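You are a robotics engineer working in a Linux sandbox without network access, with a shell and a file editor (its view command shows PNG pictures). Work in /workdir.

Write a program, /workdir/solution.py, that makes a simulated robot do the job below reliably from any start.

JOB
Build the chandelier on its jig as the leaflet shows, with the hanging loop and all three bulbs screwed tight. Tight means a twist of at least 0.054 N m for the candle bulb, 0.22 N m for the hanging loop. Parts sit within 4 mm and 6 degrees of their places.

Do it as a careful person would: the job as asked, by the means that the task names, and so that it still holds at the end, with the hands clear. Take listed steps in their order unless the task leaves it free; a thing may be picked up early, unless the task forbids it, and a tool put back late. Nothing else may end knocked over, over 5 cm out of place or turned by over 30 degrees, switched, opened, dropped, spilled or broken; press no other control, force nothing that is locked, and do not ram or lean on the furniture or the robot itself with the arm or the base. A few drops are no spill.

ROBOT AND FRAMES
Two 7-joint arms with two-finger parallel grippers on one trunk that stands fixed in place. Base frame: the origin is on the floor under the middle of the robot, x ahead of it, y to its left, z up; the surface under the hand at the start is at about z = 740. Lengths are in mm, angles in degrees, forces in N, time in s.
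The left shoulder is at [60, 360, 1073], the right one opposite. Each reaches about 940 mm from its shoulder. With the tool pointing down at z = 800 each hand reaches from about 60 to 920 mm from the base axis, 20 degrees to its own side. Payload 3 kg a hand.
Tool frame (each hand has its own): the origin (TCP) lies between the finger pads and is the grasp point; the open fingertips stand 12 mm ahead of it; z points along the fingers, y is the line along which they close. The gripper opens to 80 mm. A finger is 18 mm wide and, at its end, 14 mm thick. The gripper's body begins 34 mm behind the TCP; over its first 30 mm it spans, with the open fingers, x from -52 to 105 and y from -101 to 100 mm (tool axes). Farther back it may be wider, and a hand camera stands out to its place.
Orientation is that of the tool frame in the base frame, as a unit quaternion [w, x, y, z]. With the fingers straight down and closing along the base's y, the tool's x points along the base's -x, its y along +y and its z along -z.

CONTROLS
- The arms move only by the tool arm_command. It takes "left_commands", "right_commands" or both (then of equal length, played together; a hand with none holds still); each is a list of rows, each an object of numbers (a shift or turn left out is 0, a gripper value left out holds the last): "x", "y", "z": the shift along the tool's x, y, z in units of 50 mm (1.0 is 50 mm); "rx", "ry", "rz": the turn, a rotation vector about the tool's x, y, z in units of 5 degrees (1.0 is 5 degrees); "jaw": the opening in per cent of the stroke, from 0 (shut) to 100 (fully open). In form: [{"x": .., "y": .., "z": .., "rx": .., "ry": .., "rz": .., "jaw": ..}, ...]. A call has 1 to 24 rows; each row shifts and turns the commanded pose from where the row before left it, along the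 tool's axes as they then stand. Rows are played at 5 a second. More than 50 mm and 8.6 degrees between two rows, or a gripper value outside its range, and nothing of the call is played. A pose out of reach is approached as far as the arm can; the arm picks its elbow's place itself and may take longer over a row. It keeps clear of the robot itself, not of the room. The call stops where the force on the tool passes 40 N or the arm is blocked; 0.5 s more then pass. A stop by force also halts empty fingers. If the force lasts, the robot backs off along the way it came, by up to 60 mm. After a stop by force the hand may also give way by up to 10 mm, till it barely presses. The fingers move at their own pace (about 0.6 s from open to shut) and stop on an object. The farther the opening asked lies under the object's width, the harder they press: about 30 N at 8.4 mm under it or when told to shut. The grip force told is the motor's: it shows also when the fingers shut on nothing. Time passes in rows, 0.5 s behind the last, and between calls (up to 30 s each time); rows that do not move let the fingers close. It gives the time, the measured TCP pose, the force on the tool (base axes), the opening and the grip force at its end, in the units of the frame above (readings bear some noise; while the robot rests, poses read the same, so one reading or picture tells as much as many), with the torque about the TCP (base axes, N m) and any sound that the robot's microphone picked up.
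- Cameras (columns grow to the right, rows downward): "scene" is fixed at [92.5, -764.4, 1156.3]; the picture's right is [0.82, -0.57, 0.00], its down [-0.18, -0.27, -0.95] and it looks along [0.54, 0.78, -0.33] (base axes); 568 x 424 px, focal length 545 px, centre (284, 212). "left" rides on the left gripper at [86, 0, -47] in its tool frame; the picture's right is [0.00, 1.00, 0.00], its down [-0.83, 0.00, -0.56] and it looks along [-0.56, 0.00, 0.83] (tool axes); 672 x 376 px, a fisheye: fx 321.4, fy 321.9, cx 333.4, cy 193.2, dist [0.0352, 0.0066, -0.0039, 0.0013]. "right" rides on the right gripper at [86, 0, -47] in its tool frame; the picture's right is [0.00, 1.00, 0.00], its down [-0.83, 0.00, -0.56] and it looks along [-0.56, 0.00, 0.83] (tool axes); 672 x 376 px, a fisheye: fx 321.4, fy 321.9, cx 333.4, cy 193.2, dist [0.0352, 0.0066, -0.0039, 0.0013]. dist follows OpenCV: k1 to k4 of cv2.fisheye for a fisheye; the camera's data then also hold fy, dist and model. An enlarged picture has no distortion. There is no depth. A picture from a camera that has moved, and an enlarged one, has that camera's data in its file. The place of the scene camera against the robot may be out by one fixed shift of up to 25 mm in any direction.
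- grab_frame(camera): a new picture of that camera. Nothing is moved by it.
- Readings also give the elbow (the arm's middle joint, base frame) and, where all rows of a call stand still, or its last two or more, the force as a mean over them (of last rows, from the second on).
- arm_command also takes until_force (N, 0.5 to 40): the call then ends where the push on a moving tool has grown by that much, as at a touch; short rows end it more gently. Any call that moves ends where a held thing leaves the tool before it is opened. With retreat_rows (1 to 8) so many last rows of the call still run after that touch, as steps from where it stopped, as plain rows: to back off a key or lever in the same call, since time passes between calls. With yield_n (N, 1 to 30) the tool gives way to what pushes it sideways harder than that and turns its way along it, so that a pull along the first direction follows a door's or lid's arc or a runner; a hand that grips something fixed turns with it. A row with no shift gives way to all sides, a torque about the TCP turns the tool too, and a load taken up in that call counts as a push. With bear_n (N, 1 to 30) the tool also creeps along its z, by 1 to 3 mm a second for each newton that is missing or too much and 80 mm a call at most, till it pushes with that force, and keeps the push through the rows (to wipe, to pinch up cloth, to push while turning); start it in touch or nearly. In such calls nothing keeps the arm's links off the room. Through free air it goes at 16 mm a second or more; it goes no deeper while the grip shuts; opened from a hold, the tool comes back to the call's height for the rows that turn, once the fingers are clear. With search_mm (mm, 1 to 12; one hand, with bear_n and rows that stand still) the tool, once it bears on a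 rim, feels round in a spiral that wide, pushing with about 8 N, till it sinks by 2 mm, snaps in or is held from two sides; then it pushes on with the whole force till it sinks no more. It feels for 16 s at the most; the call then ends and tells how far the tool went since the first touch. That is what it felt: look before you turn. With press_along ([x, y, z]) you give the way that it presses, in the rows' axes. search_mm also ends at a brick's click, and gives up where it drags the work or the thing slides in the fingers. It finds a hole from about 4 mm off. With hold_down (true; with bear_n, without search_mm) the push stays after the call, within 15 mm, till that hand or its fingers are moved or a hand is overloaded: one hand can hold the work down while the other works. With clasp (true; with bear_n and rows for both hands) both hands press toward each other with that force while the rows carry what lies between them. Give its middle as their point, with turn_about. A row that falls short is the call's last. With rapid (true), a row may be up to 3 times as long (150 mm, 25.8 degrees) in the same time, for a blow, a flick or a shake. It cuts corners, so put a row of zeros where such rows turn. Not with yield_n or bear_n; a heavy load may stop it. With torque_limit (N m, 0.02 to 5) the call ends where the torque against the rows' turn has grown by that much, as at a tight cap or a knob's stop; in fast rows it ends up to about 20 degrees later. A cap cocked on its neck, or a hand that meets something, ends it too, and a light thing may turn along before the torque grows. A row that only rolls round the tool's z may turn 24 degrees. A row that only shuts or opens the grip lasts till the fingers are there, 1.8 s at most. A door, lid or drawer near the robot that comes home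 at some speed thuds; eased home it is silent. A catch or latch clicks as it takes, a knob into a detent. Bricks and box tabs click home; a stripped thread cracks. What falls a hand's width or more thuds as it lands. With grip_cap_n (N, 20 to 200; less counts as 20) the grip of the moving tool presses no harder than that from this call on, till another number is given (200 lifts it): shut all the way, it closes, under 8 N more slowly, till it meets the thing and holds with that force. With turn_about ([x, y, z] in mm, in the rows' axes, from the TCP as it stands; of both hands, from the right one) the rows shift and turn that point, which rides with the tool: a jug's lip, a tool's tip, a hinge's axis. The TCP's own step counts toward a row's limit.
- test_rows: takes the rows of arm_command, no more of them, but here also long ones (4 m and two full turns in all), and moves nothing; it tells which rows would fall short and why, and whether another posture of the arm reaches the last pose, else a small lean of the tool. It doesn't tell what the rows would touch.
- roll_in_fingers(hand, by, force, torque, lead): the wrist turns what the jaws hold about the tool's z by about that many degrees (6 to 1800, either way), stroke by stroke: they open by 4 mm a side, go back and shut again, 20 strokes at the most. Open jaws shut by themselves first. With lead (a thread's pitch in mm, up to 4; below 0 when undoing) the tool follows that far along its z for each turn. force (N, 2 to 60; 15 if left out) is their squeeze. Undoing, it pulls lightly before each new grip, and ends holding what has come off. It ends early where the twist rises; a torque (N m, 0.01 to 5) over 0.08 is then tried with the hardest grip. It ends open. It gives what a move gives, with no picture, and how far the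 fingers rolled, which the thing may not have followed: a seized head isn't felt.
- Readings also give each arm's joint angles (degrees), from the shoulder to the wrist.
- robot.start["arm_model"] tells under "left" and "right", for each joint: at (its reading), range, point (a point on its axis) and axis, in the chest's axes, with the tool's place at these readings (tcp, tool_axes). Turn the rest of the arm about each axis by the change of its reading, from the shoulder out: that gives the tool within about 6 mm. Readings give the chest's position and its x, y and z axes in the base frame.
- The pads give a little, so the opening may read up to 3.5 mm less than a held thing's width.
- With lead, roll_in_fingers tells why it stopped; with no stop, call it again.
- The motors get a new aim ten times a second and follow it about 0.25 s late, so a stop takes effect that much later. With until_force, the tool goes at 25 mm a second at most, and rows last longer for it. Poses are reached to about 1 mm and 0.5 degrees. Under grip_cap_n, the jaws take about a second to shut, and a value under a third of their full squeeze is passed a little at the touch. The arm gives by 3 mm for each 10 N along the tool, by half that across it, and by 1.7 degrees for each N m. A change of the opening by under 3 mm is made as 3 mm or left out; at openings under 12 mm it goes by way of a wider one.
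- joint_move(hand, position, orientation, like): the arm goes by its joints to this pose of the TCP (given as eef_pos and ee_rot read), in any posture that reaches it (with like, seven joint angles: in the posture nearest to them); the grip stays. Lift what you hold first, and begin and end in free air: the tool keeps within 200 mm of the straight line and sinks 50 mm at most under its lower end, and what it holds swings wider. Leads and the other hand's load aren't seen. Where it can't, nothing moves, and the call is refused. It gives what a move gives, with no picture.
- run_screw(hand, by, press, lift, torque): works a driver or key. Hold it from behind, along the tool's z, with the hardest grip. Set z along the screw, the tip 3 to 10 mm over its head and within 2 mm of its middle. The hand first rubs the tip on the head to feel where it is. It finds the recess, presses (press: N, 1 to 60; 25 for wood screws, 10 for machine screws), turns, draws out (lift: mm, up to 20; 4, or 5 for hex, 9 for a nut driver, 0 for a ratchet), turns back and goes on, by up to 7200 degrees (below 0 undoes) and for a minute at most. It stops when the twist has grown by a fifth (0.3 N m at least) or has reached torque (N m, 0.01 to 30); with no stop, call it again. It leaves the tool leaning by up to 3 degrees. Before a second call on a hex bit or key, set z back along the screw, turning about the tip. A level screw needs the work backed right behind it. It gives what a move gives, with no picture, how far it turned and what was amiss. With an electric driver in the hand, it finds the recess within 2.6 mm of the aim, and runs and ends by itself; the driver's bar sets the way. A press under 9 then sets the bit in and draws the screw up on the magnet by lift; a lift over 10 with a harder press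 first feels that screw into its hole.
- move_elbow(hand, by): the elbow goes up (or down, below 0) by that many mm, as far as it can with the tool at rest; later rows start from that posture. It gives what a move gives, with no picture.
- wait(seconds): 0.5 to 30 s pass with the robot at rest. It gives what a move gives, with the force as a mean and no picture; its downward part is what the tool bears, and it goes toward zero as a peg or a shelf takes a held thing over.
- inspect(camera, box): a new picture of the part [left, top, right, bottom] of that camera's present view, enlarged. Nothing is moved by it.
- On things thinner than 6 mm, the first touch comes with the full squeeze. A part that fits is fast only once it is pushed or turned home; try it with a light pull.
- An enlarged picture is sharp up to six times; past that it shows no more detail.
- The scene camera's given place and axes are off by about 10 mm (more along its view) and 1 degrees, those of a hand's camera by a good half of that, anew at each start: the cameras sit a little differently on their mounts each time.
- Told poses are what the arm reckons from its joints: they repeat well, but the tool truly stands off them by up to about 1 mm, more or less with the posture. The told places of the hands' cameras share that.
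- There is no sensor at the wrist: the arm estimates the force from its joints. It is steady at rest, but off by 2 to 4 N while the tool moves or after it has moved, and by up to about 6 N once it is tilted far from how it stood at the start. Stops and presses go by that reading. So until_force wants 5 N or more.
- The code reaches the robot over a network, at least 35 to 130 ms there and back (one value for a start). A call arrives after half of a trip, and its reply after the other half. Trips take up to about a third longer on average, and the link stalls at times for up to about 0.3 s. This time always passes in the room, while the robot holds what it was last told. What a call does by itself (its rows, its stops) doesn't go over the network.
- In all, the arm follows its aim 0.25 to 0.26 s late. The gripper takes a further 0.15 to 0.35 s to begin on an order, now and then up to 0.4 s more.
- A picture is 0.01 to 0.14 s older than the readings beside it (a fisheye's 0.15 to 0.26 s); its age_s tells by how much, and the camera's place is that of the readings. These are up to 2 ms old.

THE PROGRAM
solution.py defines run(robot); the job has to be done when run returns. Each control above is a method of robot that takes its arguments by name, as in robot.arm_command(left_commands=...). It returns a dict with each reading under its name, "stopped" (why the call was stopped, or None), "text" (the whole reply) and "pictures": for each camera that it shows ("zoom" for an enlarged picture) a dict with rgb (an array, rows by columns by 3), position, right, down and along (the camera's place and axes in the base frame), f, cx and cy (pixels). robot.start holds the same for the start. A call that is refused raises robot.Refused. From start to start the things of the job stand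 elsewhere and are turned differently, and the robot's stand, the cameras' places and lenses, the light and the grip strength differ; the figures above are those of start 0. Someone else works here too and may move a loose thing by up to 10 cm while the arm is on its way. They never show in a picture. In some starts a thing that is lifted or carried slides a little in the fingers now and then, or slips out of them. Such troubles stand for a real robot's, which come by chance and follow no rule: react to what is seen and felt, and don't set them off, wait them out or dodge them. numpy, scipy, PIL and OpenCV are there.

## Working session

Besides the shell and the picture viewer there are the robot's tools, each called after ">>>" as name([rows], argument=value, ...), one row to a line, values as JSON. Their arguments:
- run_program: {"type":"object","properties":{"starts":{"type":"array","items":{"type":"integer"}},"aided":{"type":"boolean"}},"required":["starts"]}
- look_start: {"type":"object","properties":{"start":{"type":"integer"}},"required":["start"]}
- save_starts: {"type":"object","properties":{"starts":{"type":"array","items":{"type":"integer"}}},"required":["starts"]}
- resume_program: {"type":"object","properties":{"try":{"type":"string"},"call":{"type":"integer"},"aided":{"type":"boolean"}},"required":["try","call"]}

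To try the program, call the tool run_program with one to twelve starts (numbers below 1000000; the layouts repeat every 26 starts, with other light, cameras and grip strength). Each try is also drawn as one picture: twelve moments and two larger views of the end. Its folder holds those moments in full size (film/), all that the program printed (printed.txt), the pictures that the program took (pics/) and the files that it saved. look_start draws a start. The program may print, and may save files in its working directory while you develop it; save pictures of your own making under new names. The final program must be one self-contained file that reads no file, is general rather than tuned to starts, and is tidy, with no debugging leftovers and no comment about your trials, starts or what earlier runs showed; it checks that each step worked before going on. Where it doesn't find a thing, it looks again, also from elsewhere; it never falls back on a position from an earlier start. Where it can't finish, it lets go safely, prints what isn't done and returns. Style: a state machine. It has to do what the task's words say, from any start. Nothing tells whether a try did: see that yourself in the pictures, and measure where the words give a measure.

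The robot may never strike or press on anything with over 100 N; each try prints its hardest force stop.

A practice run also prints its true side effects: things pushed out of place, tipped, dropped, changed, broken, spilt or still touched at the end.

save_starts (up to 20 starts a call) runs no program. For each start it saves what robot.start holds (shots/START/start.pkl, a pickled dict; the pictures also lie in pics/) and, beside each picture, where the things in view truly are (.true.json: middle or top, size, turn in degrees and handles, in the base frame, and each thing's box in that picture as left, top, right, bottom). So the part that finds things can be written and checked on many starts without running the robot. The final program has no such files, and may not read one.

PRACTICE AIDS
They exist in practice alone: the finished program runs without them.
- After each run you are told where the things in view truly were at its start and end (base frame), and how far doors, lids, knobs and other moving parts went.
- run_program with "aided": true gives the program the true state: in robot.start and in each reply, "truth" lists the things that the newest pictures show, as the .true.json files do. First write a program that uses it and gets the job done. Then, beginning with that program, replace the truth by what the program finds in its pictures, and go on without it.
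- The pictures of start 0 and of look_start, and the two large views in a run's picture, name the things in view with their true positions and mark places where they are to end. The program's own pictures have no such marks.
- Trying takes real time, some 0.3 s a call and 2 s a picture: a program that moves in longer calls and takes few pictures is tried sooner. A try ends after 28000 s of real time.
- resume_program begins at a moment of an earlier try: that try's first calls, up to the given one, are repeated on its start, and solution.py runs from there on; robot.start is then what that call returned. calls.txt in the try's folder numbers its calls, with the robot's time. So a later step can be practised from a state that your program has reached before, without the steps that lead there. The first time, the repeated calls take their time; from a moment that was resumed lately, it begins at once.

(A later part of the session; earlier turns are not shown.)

```bash
cd /workdir; cat src/c_vision.py
```

```text
# ---------------------------------------------------------------------------------------------
# Pictures and outline fitting
# ---------------------------------------------------------------------------------------------

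def sample(image, uv):
    """The picture's values at any array of (column, row) places."""
    flat = uv.reshape(-1, 2).astype(np.float32)
    padded = np.concatenate([flat, np.zeros((-len(flat) % 1024, 2), np.float32)])
    values = cv2.remap(image, padded.reshape(-1, 1024, 2), None, cv2.INTER_LINEAR,
                       borderMode=cv2.BORDER_REPLICATE)
    return values.reshape(-1, *image.shape[2:])[:len(flat)].reshape(uv.shape[:-1] + image.shape[2:])


# Each material's test on the logarithms of brightness, yellowness and redness.
MATERIALS = {
    "black": lambda bright, yellow, red: (bright < -0.8) & (yellow < 0.3),
    "brass": lambda bright, yellow, red: yellow > 0.36,
    "wood": lambda bright, yellow, red: (yellow > 0.14) & (red > 0.05),
    "cream": lambda bright, yellow, red: (abs(yellow - 0.13) < 0.095) & (red < 0.1) & (bright > -1),
    "white": lambda bright, yellow, red: bright > 0.05,
}


class Lens:
    """A pinhole or fisheye camera at a pose."""

    def __init__(self, data, pose):
        self.data, self.pose = data, pose
        self.f = data["f"]
        self.size = vec(data["rgb"].shape[1], data["rgb"].shape[0])

    def project(self, points):
        local = self.pose.inverse()(points)
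        off = np.maximum(np.hypot(local[..., 0], local[..., 1]), 1e-9)
        if self.data.get("model") == "fisheye":
            angle = np.arctan2(off, local[..., 2])
            scale = angle * np.polyval([*self.data["dist"][::-1], 1], angle ** 2) / off
        else:
            scale = 1 / np.maximum(local[..., 2], 1e-3)
        focal = vec(self.f, self.data.get("fy", self.f))
        return local[..., :2] * scale[..., None] * focal + vec(self.data["cx"], self.data["cy"])

    def shows(self, uv, margin=3):
        return ((uv > margin) & (uv < self.size - 1 - margin)).all(-1)


class View(Lens):
    """A hand camera's picture, with the camera's corrected pose and the tool's pose."""

    def __init__(self, data, mount, tool, width, bias):
        axes = np.array([data["right"], data["down"], data["along"]]).T
        self.told = Pose(data["position"] - bias, Rotation.from_matrix(axes).as_matrix())
        super().__init__(data, self.told * mount)
        self.rgb, self.tool, self.fingers = data["rgb"], tool, fingers(width)
        self.cache = {}

    def gradients(self, blur):
        """Slopes of brightness and of two colour differences, in units of a clear edge."""
        if blur not in self.cache:
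            red, green, blue = np.sqrt(self.rgb.astype(np.float32) + 6).transpose(2, 0, 1)
            layers = np.dstack([(red + green + blue) / 3, 1.5 * (red + green - 2 * blue),
                                1.5 * (red - green)])
            layers = cv2.GaussianBlur(layers, (0, 0), blur)
            slopes = np.stack([cv2.Sobel(layers, cv2.CV_32F, *order, scale=1 / 8)
                               for order in ((1, 0), (0, 1))])
            noise = np.median(np.abs(slopes[:, ::4, ::4]), axis=(0, 1, 2))
            slopes /= 6 * noise + 0.03 / blur
            self.cache[blur] = [np.ascontiguousarray(s) for s in slopes]
        return self.cache[blur]

    def shows_material(self, material, uv):
        """Whether a material's colour, judged against the table's, is seen near these places."""
        if material not in self.cache:
            small = cv2.resize(self.rgb, None, fx=0.25, fy=0.25, interpolation=cv2.INTER_AREA)
            small = cv2.morphologyEx(cv2.blur(small, (3, 3)), cv2.MORPH_CLOSE, np.ones((15, 15)))
            table = cv2.resize(cv2.medianBlur(small, 25), self.rgb.shape[1::-1])
            ratio = (cv2.GaussianBlur(self.rgb, (0, 0), 1.5) + 6.0) / (table + 6.0)
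            red, green, blue = np.log(ratio).transpose(2, 0, 1)
            mask = MATERIALS[material](green, green - blue, red - green).astype(np.uint8)
            self.cache[material] = cv2.dilate(cv2.erode(mask, np.ones((3, 3))), np.ones((13, 13)))
        return sample(self.cache[material], uv) > 0

    def edge_strength(self, uv, normals, blur):
        """How clearly an edge with these normals passes through these places (0 upward)."""
        across, down = (sample(slope, uv) for slope in self.gradients(blur))
        nx, ny = normals[..., :1], normals[..., 1:]
        over = np.linalg.norm(across * nx + down * ny, axis=-1)
        along = np.linalg.norm(across * ny - down * nx, axis=-1)
        return np.maximum(over - 1.5 * np.maximum(along - 0.4, 0), 0)


SIGHT_STEPS = np.r_[0:12:0.6, 12:60:1.2, 60:250:4.0]
FINGER_STEPS = np.arange(70, 135, 2.0)
Fit = namedtuple("Fit", "pose score")


def visible_outline(shape, pose, view, others=(), spacing=1.0):
    """Outline points that the view shows, in the shape's frame, and their picture normals."""
    points, tangents = shape.outline(pose.inverse()(view.pose.p), spacing)
    world = pose(points)
    uv = view.project(world)
    keep = view.shows(uv, 6)
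    toward = unit(view.pose.p - world)
    sight = world[:, None] + toward[:, None] * SIGHT_STEPS[:, None]
    for other, at in ((shape, pose), *others):
        offset = at(other.middle) - world
        along = np.clip((offset * toward).sum(1, keepdims=True), 0, None)
        near = keep & (np.linalg.norm(offset - along * toward, axis=1) < other.radius)
        if not other.clear and near.any():
            keep[near] = ~other.hides(at.inverse()(sight[near])).any(1)
    near_hand = view.pose.p - toward[:, None] * FINGER_STEPS[:, None]
    nearer = FINGER_STEPS < np.linalg.norm(world - view.pose.p, axis=1)[:, None] + 2
    keep &= ~(view.fingers.hides(view.tool.inverse()(near_hand)) & nearer).any(1)
    along = unit(view.project(pose(points + 0.1 * tangents)) - uv)
    return points[keep], np.c_[along[keep, 1], -along[keep, 0]]


def best_shift(view, uv, normals, reach):
    """The shift in the picture, up to `reach` pixels, that lays the outline on most edges."""
    step = 1.5 if reach < 14 else 3.0 if reach < 60 else 4.5
    line = np.arange(-math.ceil(reach / step), math.ceil(reach / step) + 1) * step
    shifts = np.stack(np.meshgrid(line, line), -1).reshape(-1, 2)
    shifts = shifts[np.hypot(*shifts.T) <= reach + step]
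    some = slice(None, None, max(1, len(uv) // 130))
    strength = view.edge_strength(uv[some] + shifts[:, None], normals[some], step * 0.7)
    score = (strength / (strength + 1.5)).mean(1)
    return shifts[np.argmax(score * (1 - 0.15 * (np.hypot(*shifts.T) / reach) ** 2))]


def nearest_edges(view, uv, normals, reach):
    """For each outline point the distance along its normal to the best edge, and its weight."""
    blur = 1.2 if reach < 6 else 2.1
    offsets = np.arange(-reach, reach + 0.1, 0.5)
    places = uv[:, None] + normals[:, None] * offsets[:, None]
    strength = view.edge_strength(places, normals[:, None], blur)
    peak = (strength[:, 1:-1] >= strength[:, :-2]) & (strength[:, 1:-1] > strength[:, 2:])
    merit = peak * strength[:, 1:-1] / (strength[:, 1:-1] + 1.5)
    best = np.argmax(merit * np.exp(-0.7 * (offsets[1:-1] / reach) ** 2), axis=1)
    rows = np.arange(len(uv))
    left, middle, right = (strength[rows, best + i] for i in range(3))
    between = 0.25 * (left - right) / np.minimum(left - 2 * middle + right, -1e-6)
    weight = peak[rows, best] * middle ** 2 / (middle ** 2 + 1.0)
    return offsets[best + 1] + np.clip(between, -0.5, 0.5), weight


def fit_shape(shape, views, guess, spread, frame=None, others=(), search=0.0):
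    """Moves `guess` until the shape's outline lies on the edges in the views.

    `spread` holds the expected errors: shifts along and turns about the axes of `frame`.
    `search` is how far off (mm) the guess may be in the first view. The score is the share of
    the outline that found an edge.
    """
    frame = frame or Pose(guess.p)
    spread = np.maximum(np.array(spread, float), 1e-3)
    local = frame.inverse() * guess
    change = np.zeros(6)

    def pose_at(six):
        return frame * small_pose(six) * local

    def slopes(view, points):
        uv = view.project(pose_at(change)(points))
        return uv, np.stack([(view.project(pose_at(change + 0.01 * e)(points)) - uv) / 0.01
                             for e in np.eye(6)], -1)

    def solve(rows, targets, weights):
        normal = rows.T @ (rows * weights[:, None]) + np.diag(spread ** -2.0)
        return np.linalg.solve(normal, rows.T @ (targets * weights) - change / spread ** 2)

    def outlines():
        seen = []
        for view in views:
            pixel = np.linalg.norm(view.pose.p - guess.p) / view.f
            points, normals = visible_outline(shape, pose_at(change), view, others,
                                              max(0.7, 2.5 * pixel))
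            if len(points) >= 12:
                seen.append((view, points, normals, pixel))
        return seen

    if search:
        for view, points, normals, pixel in outlines()[:1]:
            uv, slope = slopes(view, points)
            shift = best_shift(view, uv, normals, search / pixel)
            change += solve(slope.mean(0), shift, np.ones(2))
    score = 0.0
    for round_, reach in enumerate((9, 7, 5, 4, 3, 3, 2.5)):
        if round_ in (0, 2, 5):
            seen = outlines()
        if not seen:
            return Fit(guess, 0.0)
        rows, gaps, weights = [], [], []
        for view, points, normals, pixel in seen:
            uv, slope = slopes(view, points)
            gap, weight = nearest_edges(view, uv, normals, reach if pixel < 0.6 else 2 + reach / 5)
            rows.append(np.einsum("nij,ni->nj", slope, normals))
            gaps.append(gap)
            weights.append(weight)
        rows, gaps, weights = (np.concatenate(x) for x in (rows, gaps, weights))
        step = np.zeros(6)
        for _ in range(4):
            agree = 1 / (1 + ((gaps - rows @ step) / (0.35 * reach)) ** 2)
            step = solve(rows, gaps, 0.1 * weights * agree ** 2)
        change += step
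        score = float(np.mean(weights * np.exp(-0.5 * ((gaps - rows @ step) / 1.3) ** 2)))
    return Fit(pose_at(change), score)


def nearest_views(views, point, count):
    showing = [view for view in views if view.shows(view.project(point), -25)]
    return sorted(showing, key=lambda view: np.linalg.norm(view.pose.p - point))[:count]


def scan(shape, rests, places, views, step):
    """For each way of resting and each place, the share of the outline that lies on edges."""
    scores = np.zeros((len(rests), len(places)))
    tiles = np.unique(places[:, :2] // 80, axis=0, return_inverse=True)[1].ravel()
    for tile in np.unique(tiles):
        here = places[tiles == tile]
        middle = here.mean(0)
        for i, rest in enumerate(rests):
            found, sought = 0.0, 20.0
            for looked, view in enumerate(nearest_views(views, middle, 6)):
                pixel = np.linalg.norm(view.pose.p - middle) / view.f
                points, normals = visible_outline(shape, rest.shifted(middle), view, (), 1.5 * step)
                if len(points):
                    uv = view.project(rest(points) + here[:, None])
                    strength = view.edge_strength(uv, normals, 0.6 * max(2, round(step / pixel)))
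                    found += (view.shows(uv) * strength / (strength + 1.5)).sum(1)
                    sought += len(points)
                    if looked and found.max() < 0.17 * sought:
                        break
            scores[i, tiles == tile] = found / sought
    return scores
```

```bash
cd /workdir; cat src/d_arm.py src/e_room.py
```

```text
# ---------------------------------------------------------------------------------------------
# Arms
# ---------------------------------------------------------------------------------------------

UPPER_ARM, FOREARM, WRIST_OFFSET, HAND_LENGTH = 326.6, 392.8, 88.0, 207.0
FULL_SPAN, STROKE = 712.0, 80.0
ROLL_RANGE = (-203.0, 113.0)
CAMERA = Pose((86, 0, -47), rot_y(-34.15) @ rot_z(90))

Posture = namedtuple("Posture", "wrist elbow hinge span bend roll")


def stack(poses):
    return np.array([pose.p for pose in poses]), np.array([pose.R for pose in poses])


class Arm:
    """One arm with its gripper and its camera. Both arms share the latest readings."""

    def __init__(self, robot, name, readings):
        self.robot, self.name, self.readings = robot, name, readings
        self.side = 1 if name == "left" else -1
        chest = Pose(readings["chest position"], np.array(readings["chest axes"]).T)
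        self.shoulder = chest(readings["arm_model"][name]["point"][0])
        self.fisheye = readings["pictures"][name]
        self.mount, self.bias = Pose(), np.zeros(3)
        self.aim = self.pose
        self.load = self.grip = None
        self.parked = self.calibrated = False

    def read(self, what):
        return np.array(self.readings[f"{self.name}_{what}"], float)

    @property
    def pose(self):
        w, x, y, z = self.read("ee_rot")
        return Pose(self.read("eef_pos") - self.bias, Rotation.from_quat([x, y, z, w]).as_matrix())

    @property
    def width(self):
        return float(self.read("grip_width"))

    def posture(self, places, rotations):
        """How the arm stands, elbow up, for arrays of tool places and orientations."""
        along = rotations[:, :, 2]
        flange = places - HAND_LENGTH * along
        back = inward = across(self.shoulder - flange, along)
        for _ in range(5):
            wrist = flange + WRIST_OFFSET * back
            span = np.linalg.norm(wrist - self.shoulder, axis=1, keepdims=True)
            out = (wrist - self.shoulder) / span
            upward = across(UP, out)
            foot = (UPPER_ARM ** 2 - FOREARM ** 2 + span ** 2) / (2 * span)
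            rise = np.sqrt(np.maximum(UPPER_ARM ** 2 - foot ** 2, 0))
            elbow = self.shoulder + foot * out + rise * upward
            line = unit(wrist - elbow)
            forearm = 0.978 * line - 0.21 * across(upward, line)
            steep = np.clip(8 * ((forearm * along).sum(1, keepdims=True) - 0.92), 0, None)
            back = across(steep * inward - forearm, along)
        bend = np.degrees(np.arctan2(-(forearm * back).sum(1), (forearm * along).sum(1)))
        x, y = ((back * rotations[:, :, i]).sum(1) for i in (0, 1))
        roll = wrap(self.side * np.degrees(np.arctan2(y, x)) + 45) - 45
        return Posture(wrist, elbow, np.cross(back, along), span[:, 0], bend, roll)

    def strain(self, poses):
        """For each tool pose a cost that grows toward the joints' limits; infinite past them."""
        posture = self.posture(*stack(poses))
        slack = np.min([(FULL_SPAN - posture.span) / 25, (posture.span - 230) / 60,
                        (posture.bend + 15) / 20, (165 - posture.bend) / 20,
                        (posture.roll - ROLL_RANGE[0]) / 15, (ROLL_RANGE[1] - posture.roll) / 15], 0)
        return np.where(slack < 0, np.inf, 3 * np.exp(-np.abs(slack)) + posture.span / 1000)

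    def call(self, control, **arguments):
        reply = getattr(self.robot, control)(**arguments)
        self.readings.update({key: value for key, value in reply.items() if key != "pictures"})
        return reply

    def rows(self, start, waypoints, shift=45.0, swing=8.0):
        rows = []
        for goal in waypoints:
            size = max(np.linalg.norm(goal.p - start.p) / shift,
                       np.linalg.norm(turn_of(goal.R @ start.R.T)) / swing)
            count = max(1, math.ceil(size))
            steps = [start.toward(goal, i / count) for i in range(count + 1)]
            for before, after in zip(steps, steps[1:]):
                step = before.inverse() * after
                values = (*step.p / 50, *turn_of(step.R) / 5)
                rows.append(dict(zip(("x", "y", "z", "rx", "ry", "rz"), map(float, values))))
            start = goal
        return rows

    def play(self, rows, **options):
        """Plays rows; returns why they were stopped, if they were."""
        for first in range(0, len(rows), 24):
            commands = {f"{self.name}_commands": rows[first:first + 24]}
            stopped = self.call("arm_command", **commands, **options)["stopped"]
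            if stopped:
                return stopped
        return None

    def reaches(self, waypoints):
        rows = self.rows(self.aim, waypoints, 1000.0, 40.0)
        if len(rows) > 24:
            rows = self.rows(self.aim, waypoints[::-math.ceil(len(rows) / 20)][::-1], 1000.0, 60.0)
        reply = self.robot.test_rows(**{f"{self.name}_commands": rows})
        return "fall short" not in reply["text"]

    def feel(self, *waypoints, shift=45.0, swing=8.0, **options):
        """Moves through the waypoints; returns why the move was stopped, if it was."""
        stopped = self.play(self.rows(self.aim, waypoints, shift, swing), **options)
        strayed = np.linalg.norm(self.pose.p - waypoints[-1].p) > 3
        twisted = np.linalg.norm(turn_of(self.pose.R @ waypoints[-1].R.T)) > 2
        self.aim = self.pose if stopped or strayed or twisted else waypoints[-1]
        return stopped

    def move(self, *waypoints, **options):
        stopped = self.feel(*waypoints, **options)
        if stopped or np.linalg.norm(self.pose.p - waypoints[-1].p) > 6:
            raise StepFailed(f"the {self.name} arm did not get through: {stopped or 'out of reach'}")

    def settle(self, seconds=0.5):
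        self.call("wait", seconds=seconds)

    def jaw(self, width, **options):
        self.play([{"jaw": float(np.clip(100 * width / STROKE, 0, 100))}], **options)

    def view(self, data):
        return View(data, self.mount, self.pose, self.width, self.bias)

    def frame(self):
        return self.view(self.call("grab_frame", camera=self.name)["pictures"][self.name])

    def zoom(self, points, margin):
        """An enlarged picture of these points and of `margin` mm around them."""
        lens = Lens(self.fisheye, self.pose * CAMERA * self.mount)
        uv = lens.project(points)
        border = margin * lens.f / np.linalg.norm(np.mean(points, 0) - lens.pose.p)
        middle = (uv.min(0) + uv.max(0)) / 2
        half = np.maximum((uv.max(0) - uv.min(0)) / 2 + border, 30)
        low, high = np.maximum(middle - half, 0), np.minimum(middle + half, lens.size)
        if (high - low).min() < 20:
            raise StepFailed("the place is out of the camera's sight")
        box = [int(value) for value in (*low, *high)]
        return self.view(self.call("inspect", camera=self.name, box=box)["pictures"]["zoom"])
# ---------------------------------------------------------------------------------------------
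# Keeping clear of things
# ---------------------------------------------------------------------------------------------

class Thing:
    """Something on the table or in a hand, with its shape and its last known pose."""

    def __init__(self, kind, pose, shape=None):
        self.kind, self.pose = kind, pose
        self.shape = shape or SHAPES[kind]

    def surface(self, spacing):
        return self.pose(self.shape.surface(spacing))


def hand_surface(width, load=None, grip=None):
    """Points on the gripper, and on what it holds, in the tool's frame."""
    clouds = [GRIPPER.surface(11), fingers(width).surface(5)]
    return np.concatenate(clouds + ([grip(load.shape.surface(6))] if load else []))


class Relief:
    """The height of what stands over each spot of the table, widened by several margins."""
    CELL, CORNER, SIZE = 2.0, vec(0, -1000), (650, 1000)
    MARGINS, COSTS = (2.5, 5, 9, 14, 22), (np.inf, 8, 4, 1.5, 0.5, 0)
    BALL = unit(np.vstack([circle(14), circle(12) - 0.6 * UP, circle(7) - 1.8 * UP, -UP]))

    def __init__(self, table, clouds):
        self.table = table
        self.height = np.zeros(self.SIZE, np.float32)
        for cloud in clouds:
            np.maximum.at(self.height, self.cells(cloud), cloud[:, 2])
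        self.widened = {}

    def cells(self, points):
        index = ((points[..., :2] - self.CORNER) / self.CELL + 0.5).astype(int)
        return tuple(np.clip(index[..., i], 0, self.SIZE[i] - 1) for i in (0, 1))

    def over(self, points, margin):
        if margin not in self.widened:
            line = np.arange(-int(margin / self.CELL), int(margin / self.CELL) + 1) * self.CELL
            disc = (np.hypot(*np.meshgrid(line, line)) <= margin + 0.5).astype(np.uint8)
            self.widened[margin] = cv2.dilate(self.height, disc) + 0.6 * margin
        return self.widened[margin][self.cells(points)]

    def swept(self, arm, poses, surface):
        """The hand's points and those of wrist and forearm, for each of the tool poses."""
        places, rotations = stack(poses)
        posture = arm.posture(places, rotations)
        balls = [posture.wrist + shift * posture.hinge for shift in (-55, 55)]
        balls += [posture.wrist + share * (posture.elbow - posture.wrist)
                  for share in (0, 0.15, 0.3, 0.45, 0.6, 0.8)]
        links = (np.stack(balls, 1)[:, :, None] + 68 * self.BALL).reshape(len(poses), -1, 3)
        hand = surface @ rotations.transpose(0, 2, 1) + places[:, None]
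        return np.concatenate([hand, links], 1)

    def crowding(self, arm, poses, surface):
        """For each tool pose a cost that grows near things. Straight up from it is free, too."""
        costs = arm.strain(poses)
        able = np.flatnonzero(np.isfinite(costs))
        if len(able):
            points = self.swept(arm, [poses[i] for i in able], surface)
            free = sum((self.over(points, margin) < points[..., 2]).all(1)
                       for margin in self.MARGINS)
            costs[able] += np.array(self.COSTS)[free]
            costs[able[points[..., 2].min(1) < self.table + 0.5]] = np.inf
        return costs

    def lifts(self, arm, poses, surface, margin):
        """How far each tool pose has to rise to pass over everything."""
        points = self.swept(arm, poses, surface)
        ground = np.maximum(self.over(points, margin), self.table + margin)
        return (ground - points[..., 2]).max(1)


def lean_and_azimuth(arm, pose, roll=None):
    """Splits a tool orientation; the azimuth is the one that the wrist's last joint can take."""
    lean = aligning(-UP, pose.axis)
    azimuth = bearing((lean.T @ pose.R)[:, 0])
    roll = arm.posture(*stack([pose])).roll[0] if roll is None else roll
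    near = 180 + wrap(bearing(arm.shoulder - pose.p) - 180) + arm.side * roll
    return vec(*turn_of(lean), near + wrap(azimuth - near))


def upper_hull(values):
    """The lowest line over the values that rises once and then falls."""
    return np.minimum(np.maximum.accumulate(values), np.maximum.accumulate(values[::-1])[::-1])


def routes(arm, goal, relief, surface):
    """Ways to the goal that rise, pass over all things and sink straight down; best first."""
    start = arm.aim
    first = np.r_[start.p, lean_and_azimuth(arm, start, arm.read("joint angles")[6])]
    last = np.r_[goal.p, lean_and_azimuth(arm, goal)]

    def drawn_in(state, by):
        inward = heading(bearing(arm.shoulder - state[:3]))
        return state + np.r_[by * inward, 0, 0, 0, 0]

    for margin in (22, 14, 9):
        for pull in (0, 60, 140, -100):
            stations = [first, drawn_in(first, pull), drawn_in(last, pull), last]
            states = [first]
            for a, b in zip(stations, stations[1:]):
                count = math.ceil(max(np.linalg.norm((b - a)[:2]) / 14, np.linalg.norm((b - a)[3:]) / 4))
                states += list(np.linspace(a, b, count + 1)[1:])
            poses = [Pose(s[:3], turn(s[3:6]) @ tool_rotation(s[6])) for s in states + [last]]
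            lifts = np.maximum(relief.lifts(arm, poses, surface, margin), 0)
            heights = upper_hull(np.array([pose.p[2] for pose in poses]) + lifts)
            heights = ndimage.maximum_filter1d(heights, 3)
            poses = [Pose((*pose.p[:2], z), pose.R) for pose, z in zip(poses, heights)]
            if np.isfinite(arm.strain(poses[1:])).all():
                yield [poses[0], *poses[:-1:2], poses[-1], poses[-1], goal]
```

```bash
cd /workdir; cat src/f_workshop.py src/g_calibration.py src/g_survey.py
```

```text
# ---------------------------------------------------------------------------------------------
# The workshop: what is known of the table, and safe travel over it
# ---------------------------------------------------------------------------------------------

TABLE = 740.0
UNSEEN_HEIGHT = 275.0


class Workshop:
    def __init__(self, robot):
        readings = dict(robot.start)
        self.arms = [Arm(robot, name, readings) for name in HANDS]
        self.things = []
        self.hub = None
        self.floor = TABLE + UNSEEN_HEIGHT

    def other(self, arm):
        return self.arms[1 - self.arms.index(arm)]

    def standing(self, *without):
        held = [arm.load for arm in self.arms]
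        return [thing for thing in self.things if thing not in without and thing not in held]

    def relief(self, *without, extra=()):
        return Relief(self.floor, [*(thing.surface(2.5) for thing in self.standing(*without)), *extra])

    def headroom(self, arm, pose):
        """How far the hand has to stay above this pose to be well clear of all things."""
        surface = hand_surface(arm.width, arm.load, arm.grip)
        return max(0.0, self.relief().lifts(arm, [pose], surface, 22)[0])

    def travel(self, arm, goal):
        """Takes the hand over all things to the goal, with the other hand out of the way."""
        self.park(self.other(arm))
        self.fly(arm, goal)

    def fly(self, arm, goal):
        arm.parked = False
        other = self.other(arm)
        relief = self.relief(extra=[other.pose(hand_surface(other.width, other.load, other.grip))])
        for way in routes(arm, goal, relief, hand_surface(arm.width, arm.load, arm.grip)):
            if arm.reaches(way):
                return arm.move(*way, goal)
        raise StepFailed(f"no way for the {arm.name} arm")

    def park(self, arm):
        if not arm.parked:
            aside = self.hub.pose.p[1] + 450 * arm.side if self.hub else 300 * arm.side
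            self.fly(arm, Pose((300, aside, TABLE + 340), tool_rotation(180)))
            arm.parked = True

    def around(self, thing):
        """The shapes and poses of the things that may hide this one."""
        held = [(arm.load.shape, arm.pose * arm.grip) for arm in self.arms
                if arm.load and arm.load is not thing]
        return held + [(other.shape, other.pose) for other in self.standing(thing)]

    def of_kind(self, kind):
        return [thing for thing in self.things if thing.kind == kind]

    def is_bare(self, places):
        """Whether no known thing takes up the table at these places."""
        clouds = [thing.surface(2.5) for thing in self.standing()]
        low = [cloud if thing.kind == "leaflet" else cloud[cloud[:, 2] < TABLE + 20]
               for thing, cloud in zip(self.standing(), clouds)]
        return Relief(TABLE, low).over(places, 2.5) < TABLE
# ---------------------------------------------------------------------------------------------
# Finding the jig and calibrating the cameras on it
# ---------------------------------------------------------------------------------------------

HUB_MARKS = np.array([(*corner, HUB_TOP) for corner in HEXAGON.polygon] + [(0, 0, STEM_TOP)])
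CALIBRATION_STANCES = ((50, 15), (0, -8), (0, 22), (-50, 5), (-90, 30), (-140, 15), (-180, 34))
LOOKOUTS = ((380, -30), (260, -30), (380, -280), (380, 60))


def grid(xs, ys, step):
    lines = np.arange(*xs, step), np.arange(*ys, step), [TABLE]
    return np.stack(np.meshgrid(*lines), -1).reshape(-1, 3)


def stance_over(arm, point, height, azimuth, tilt):
    """A tool pose, `height` over the table, that looks at the point; it leans as far as it must."""
    about = np.cross(UP, heading(bearing(arm.shoulder - point)))
    for lean in (0, 8, 16, 24, 32):
        rotation = turn(lean * about) @ tool_rotation(azimuth, tilt)
        camera = Pose(R=rotation) * CAMERA
        distance = (point[2] - TABLE - height - camera.p[2]) / camera.axis[2]
        stance = Pose(point - distance * camera.axis - camera.p, rotation)
        if camera.axis[2] < -0.6 and arm.strain([stance])[0] < 2.5:
            return stance
    return None


def visit(shop, arm, point, height, azimuth, tilt):
    """Points the camera at the point, if the arm can; tells whether it does."""
    stance = stance_over(arm, point, height, azimuth, tilt)
    if stance is None:
        return False
    try:
        shop.travel(arm, stance.shifted(UP * shop.headroom(arm, stance)))
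    except StepFailed:
        return False
    arm.settle()
    return True


def best_match(shape, rests, places, views, step, spread):
    scores = scan(shape, rests, places, views, step)
    rest, place = np.unravel_index(scores.argmax(), scores.shape)
    guess = rests[rest].shifted(places[place])
    return fit_shape(shape, views, guess, spread, search=step)


def find_jig(shop):
    arm = shop.arms[1]
    rests = [Pose(R=rot_z(yaw)) for yaw in range(-88, 90, 8)]
    places = grid((330, 850), (-330, 330), 6)
    for lookout in (None, *LOOKOUTS):
        if lookout:
            shop.travel(arm, Pose((*lookout, TABLE + 350), tool_rotation(180)))
        fit = best_match(SHAPES["jig"], rests, places, [arm.frame()], 6, [6, 6, 6, 1, 1, 5])
        if fit.score > 0.6:
            shop.hub = Thing("hub", fit.pose)
            shop.things = [shop.hub]
            return
    raise CannotFinish("the jig was not found")


def pad_marks(frames, width):
    """The outer front corners of the dark finger pads: their places, and where they are seen."""
    view = frames[0]
    picture = np.max([frame.rgb.mean(2, np.float32) for frame in frames], 0)
    corners = np.array([(9.2, side * (width / 2 + 9.5), 10.2) for side in (-1, 1)])
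    ahead, outward = np.mgrid[-17:17:0.1, -17:17:0.1]
    seen = []
    for corner in corners:
        offsets = np.stack([0 * ahead, np.sign(corner[1]) * outward, ahead], -1)
        uv = view.project(view.tool(corner + offsets))
        front, flank = np.gradient(ndimage.gaussian_filter(sample(picture, uv), 3.5))
        response = (np.maximum(ndimage.uniform_filter1d(flank, 90, 0, origin=44), 0) ** 0.5
                    * np.maximum(ndimage.uniform_filter1d(front, 60, 1, origin=29), 0))
        response[np.hypot(ahead, outward) > 8] = 0
        seen.append(uv[np.unravel_index(response.argmax(), response.shape)])
    return view, view.tool(corners), np.array(seen)


def adjust(views, mount, hub, shape, spread, search=0.0, pads=None):
    """The camera's mount and the hub's pose that agree best with all the views."""
    marks = []
    for view in views:
        view.pose = view.told * mount
        fit = fit_shape(shape, [view], hub, spread, search=search)
        if fit.score > 0.45:
            marks.append((view, view.project(fit.pose(HUB_MARKS))))
    if len(marks) < 4:
        raise StepFailed("too few good views of the jig")

    def gaps(change):
        moved = hub * small_pose(change[6:])
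        found = [turn_of(moved.R)[:2]]
        pairs = [(view, moved(HUB_MARKS), seen) for view, seen in marks]
        for view, points, seen in pairs + ([pads] if pads else []):
            view.pose = view.told * mount * small_pose(change[:6])
            found.append((view.project(points) - seen).ravel() * 300 / view.f)
        return np.concatenate(found)

    change = least_squares(gaps, np.zeros(12), loss="soft_l1").x
    return mount * small_pose(change[:6]), hub * small_pose(change[6:])


def facing_pockets(hub, views):
    """The hub's pose, turned so that its x points along a pocket."""
    def brightness(pose):
        pockets = pose([POCKET_RADIUS * heading(a) + HUB_TOP * UP for a in (0, 120, 240)])
        return sum(float(sample(view.rgb, view.project(pockets)).sum()) for view in views)

    return min((hub * Pose(R=rot_z(yaw)) for yaw in (0, 60)), key=brightness)


def calibrate(shop, arm):
    """Finds how the camera sits on the hand, and how far the arm's readings are off."""
    hub, views, frames = shop.hub.pose, [], []
    for azimuth, tilt in CALIBRATION_STANCES:
        if visit(shop, arm, hub((0, 0, 110)), 320, 180 + arm.side * azimuth, tilt):
            views.append(arm.zoom(hub(HUB_MARKS), 45))
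            frames.append(arm.frame())
    mount, hub = adjust(views, arm.mount, hub, SHAPES["jig"], [12, 12, 12, 2, 2, 2], 30)
    for _ in range(2):
        frames[0].pose = frames[0].told * mount
        mount, hub = adjust(views, mount, hub, SHAPES["hub"], [2, 2, 2, 0.5, 0.5, 0.5],
                            pads=pad_marks(frames, arm.width))
    hub = facing_pockets(hub, views)
    if not shop.other(arm).calibrated:
        shop.hub.pose = Pose((*hub.p[:2], TABLE), rot_z(bearing(hub.R[:, 0])))
    error = hub.p - shop.hub.pose.p
    arm.mount, arm.bias, arm.calibrated = mount, arm.bias + error, True
    arm.aim = arm.pose
    for frame in frames:
        frame.pose, frame.tool = (frame.told * mount).shifted(-error), frame.tool.shifted(-error)
    return frames
# ---------------------------------------------------------------------------------------------
# Finding the parts and what else stands on the table
# ---------------------------------------------------------------------------------------------

# How a thing looks: how many there are, its material and a point that shows it, its ways of
# resting (as laid out, and after a fall), how finely it is searched for, and the least score.
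Look = namedtuple("Look", "count material probe laid fallen step sure", defaults=(3, 0.47))


def turned_round(tipped, step, span=360):
    return [rot_z(yaw) @ tipped for yaw in range(-span // 2, span // 2, step)]


UPRIGHT, TIPPED = [np.eye(3)], turned_round(rot_y(90), 10, 180)
LOOKS = {
    "leaflet": Look(1, None, (0, 0, 0), turned_round(np.eye(3), 2, 64), [], 9, 0.55),
    "arm": Look(3, "black", (0, 0, 70), turned_round(np.eye(3), 20),
                turned_round(rot_x(90), 8) + turned_round(rot_x(-90), 8), 4, 0.35),
    "strip": Look(1, "wood", (0, 0, 15), turned_round(np.eye(3), 5, 180), [], 5),
    "cover": Look(1, "black", (0, 0, 16), UPRIGHT, []),
    "cup": Look(3, "brass", (19, 0, 2), UPRIGHT, []),
    "collar": Look(1, "brass", (0, 0, 12), UPRIGHT, TIPPED),
    "column": Look(1, "black", (0, 0, 37), UPRIGHT, TIPPED),
    "loop": Look(1, "black", (0, 0, 16), turned_round(rot_y(107), 15), UPRIGHT),
    "bulb": Look(3, "white", (0, 0, 42), turned_round(rot_y(95), 15), []),
    "sleeve": Look(3, "cream", (0, 0, 25), UPRIGHT, TIPPED),
    "shade": Look(3, "cream", (0, 0, 55), UPRIGHT, TIPPED, 3, 0.42),
}
RACK_REST = 8.0


def resting(kind, rotation):
    """The thing's pose when it rests on z = 0 in this way, with its probe over the origin."""
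    probe = rotation @ LOOKS[kind].probe
    if rotation[2, 2] > 0.9:
        height = RACK_REST if kind == "arm" else 0.0
    else:
        height = -(SHAPES[kind].surface(2.5) @ rotation.T)[:, 2].min()
    return Pose((-probe[0], -probe[1], height), rotation)


def likely_places(kind, rest, places, views):
    """The places where most of the views show the thing's material."""
    if LOOKS[kind].material is None:
        return places[places[:, 0] > places[:, 0].mean()]
    probes = places + rest(LOOKS[kind].probe)
    votes = np.zeros(len(places))
    for view in views:
        uv = view.project(probes)
        shown = view.shows(uv) & (np.linalg.norm(probes - view.pose.p, axis=1) < 620)
        votes += shown * (view.shows_material(LOOKS[kind].material, uv) - 0.45)
    return places[votes > 0.6]


def refit(shop, thing, views, slack):
    """Fits a thing that rests on the table to the views, from a guess up to `slack` mm off."""
    middle = thing.pose(thing.shape.middle)
    if thing.pose.axis[2] < 0.9:
        spread = [slack, slack, 1.5, 5, 5, 8]
    else:
        spread = [slack, slack, 0.7, 0, 0, 0 if LOOKS[thing.kind].laid is UPRIGHT else 6]
    return fit_shape(thing.shape, nearest_views(views, middle, 6), thing.pose, spread, Pose(middle),
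                     shop.around(thing), slack)


def find(shop, kind, count, views, places, fallen=False):
    """Up to `count` things of a kind at these places of the table; the clearest come first."""
    look, found = LOOKS[kind], []
    places = places[shop.is_bare(places)]
    for rotations in (look.laid, look.fallen if fallen else []):
        rests = [resting(kind, rotation) for rotation in rotations]
        likely = likely_places(kind, rests[0], places, views) if rests else []
        if len(likely):
            scores = scan(SHAPES[kind], rests, likely, views, look.step)
            for _ in range(count + 2):
                rest, place = np.unravel_index(scores.argmax(), scores.shape)
                if scores[rest, place] > 0.12:
                    guess = Thing(kind, rests[rest].shifted(likely[place]))
                    found.append(refit(shop, guess, views, look.step))
                    scores[:, np.linalg.norm(likely - likely[place], axis=1) < 25] = 0
    things = []
    for fit in sorted(found, key=lambda fit: -fit.score):
        apart = all(flat_distance(fit.pose(look.probe), thing.pose(look.probe)) > 30
                    for thing in things)
        if fit.score > look.sure and apart:
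            things.append(Thing(kind, fit.pose))
    return things[:count]


def add_rack(shop):
    """The rack stands under the three arms."""
    arms = [arm.pose for arm in shop.of_kind("arm")]
    if len(arms) == 3 and not shop.of_kind("rack"):
        middle = np.mean([pose.p for pose in arms], 0)
        facing = bearing(sum(pose.R[:, 0] for pose in arms))
        shop.things.append(Thing("rack", Pose((*middle[:2], TABLE), rot_z(facing))))


def table_places(shop, step):
    x, y, _ = shop.hub.pose.p
    return grid((x - 280, x + 400), (y - 660, y + 620), step)


def overview(shop, arm, shift=0.0, azimuth=180.0):
    """Pictures of this arm's half of the table."""
    frames = []
    for ahead, aside in ((150, 0), (150, 220), (150, 440), (-130, 440), (-130, 220)):
        point = shop.hub.pose.p + vec(ahead + shift, arm.side * (aside - abs(shift)), 0)
        if visit(shop, arm, point, 330, azimuth, 22):
            frames.append(arm.frame())
    return frames


def take_stock(shop, views, fallen):
    """Adds what the views show of the things not yet known; returns the kinds still missing."""
    for kind, look in LOOKS.items():
        missing = look.count - len(shop.of_kind(kind))
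        if missing:
            shop.things += find(shop, kind, missing, views, table_places(shop, look.step), fallen)
            add_rack(shop)
    return [kind for kind, look in LOOKS.items() if len(shop.of_kind(kind)) < look.count]
```

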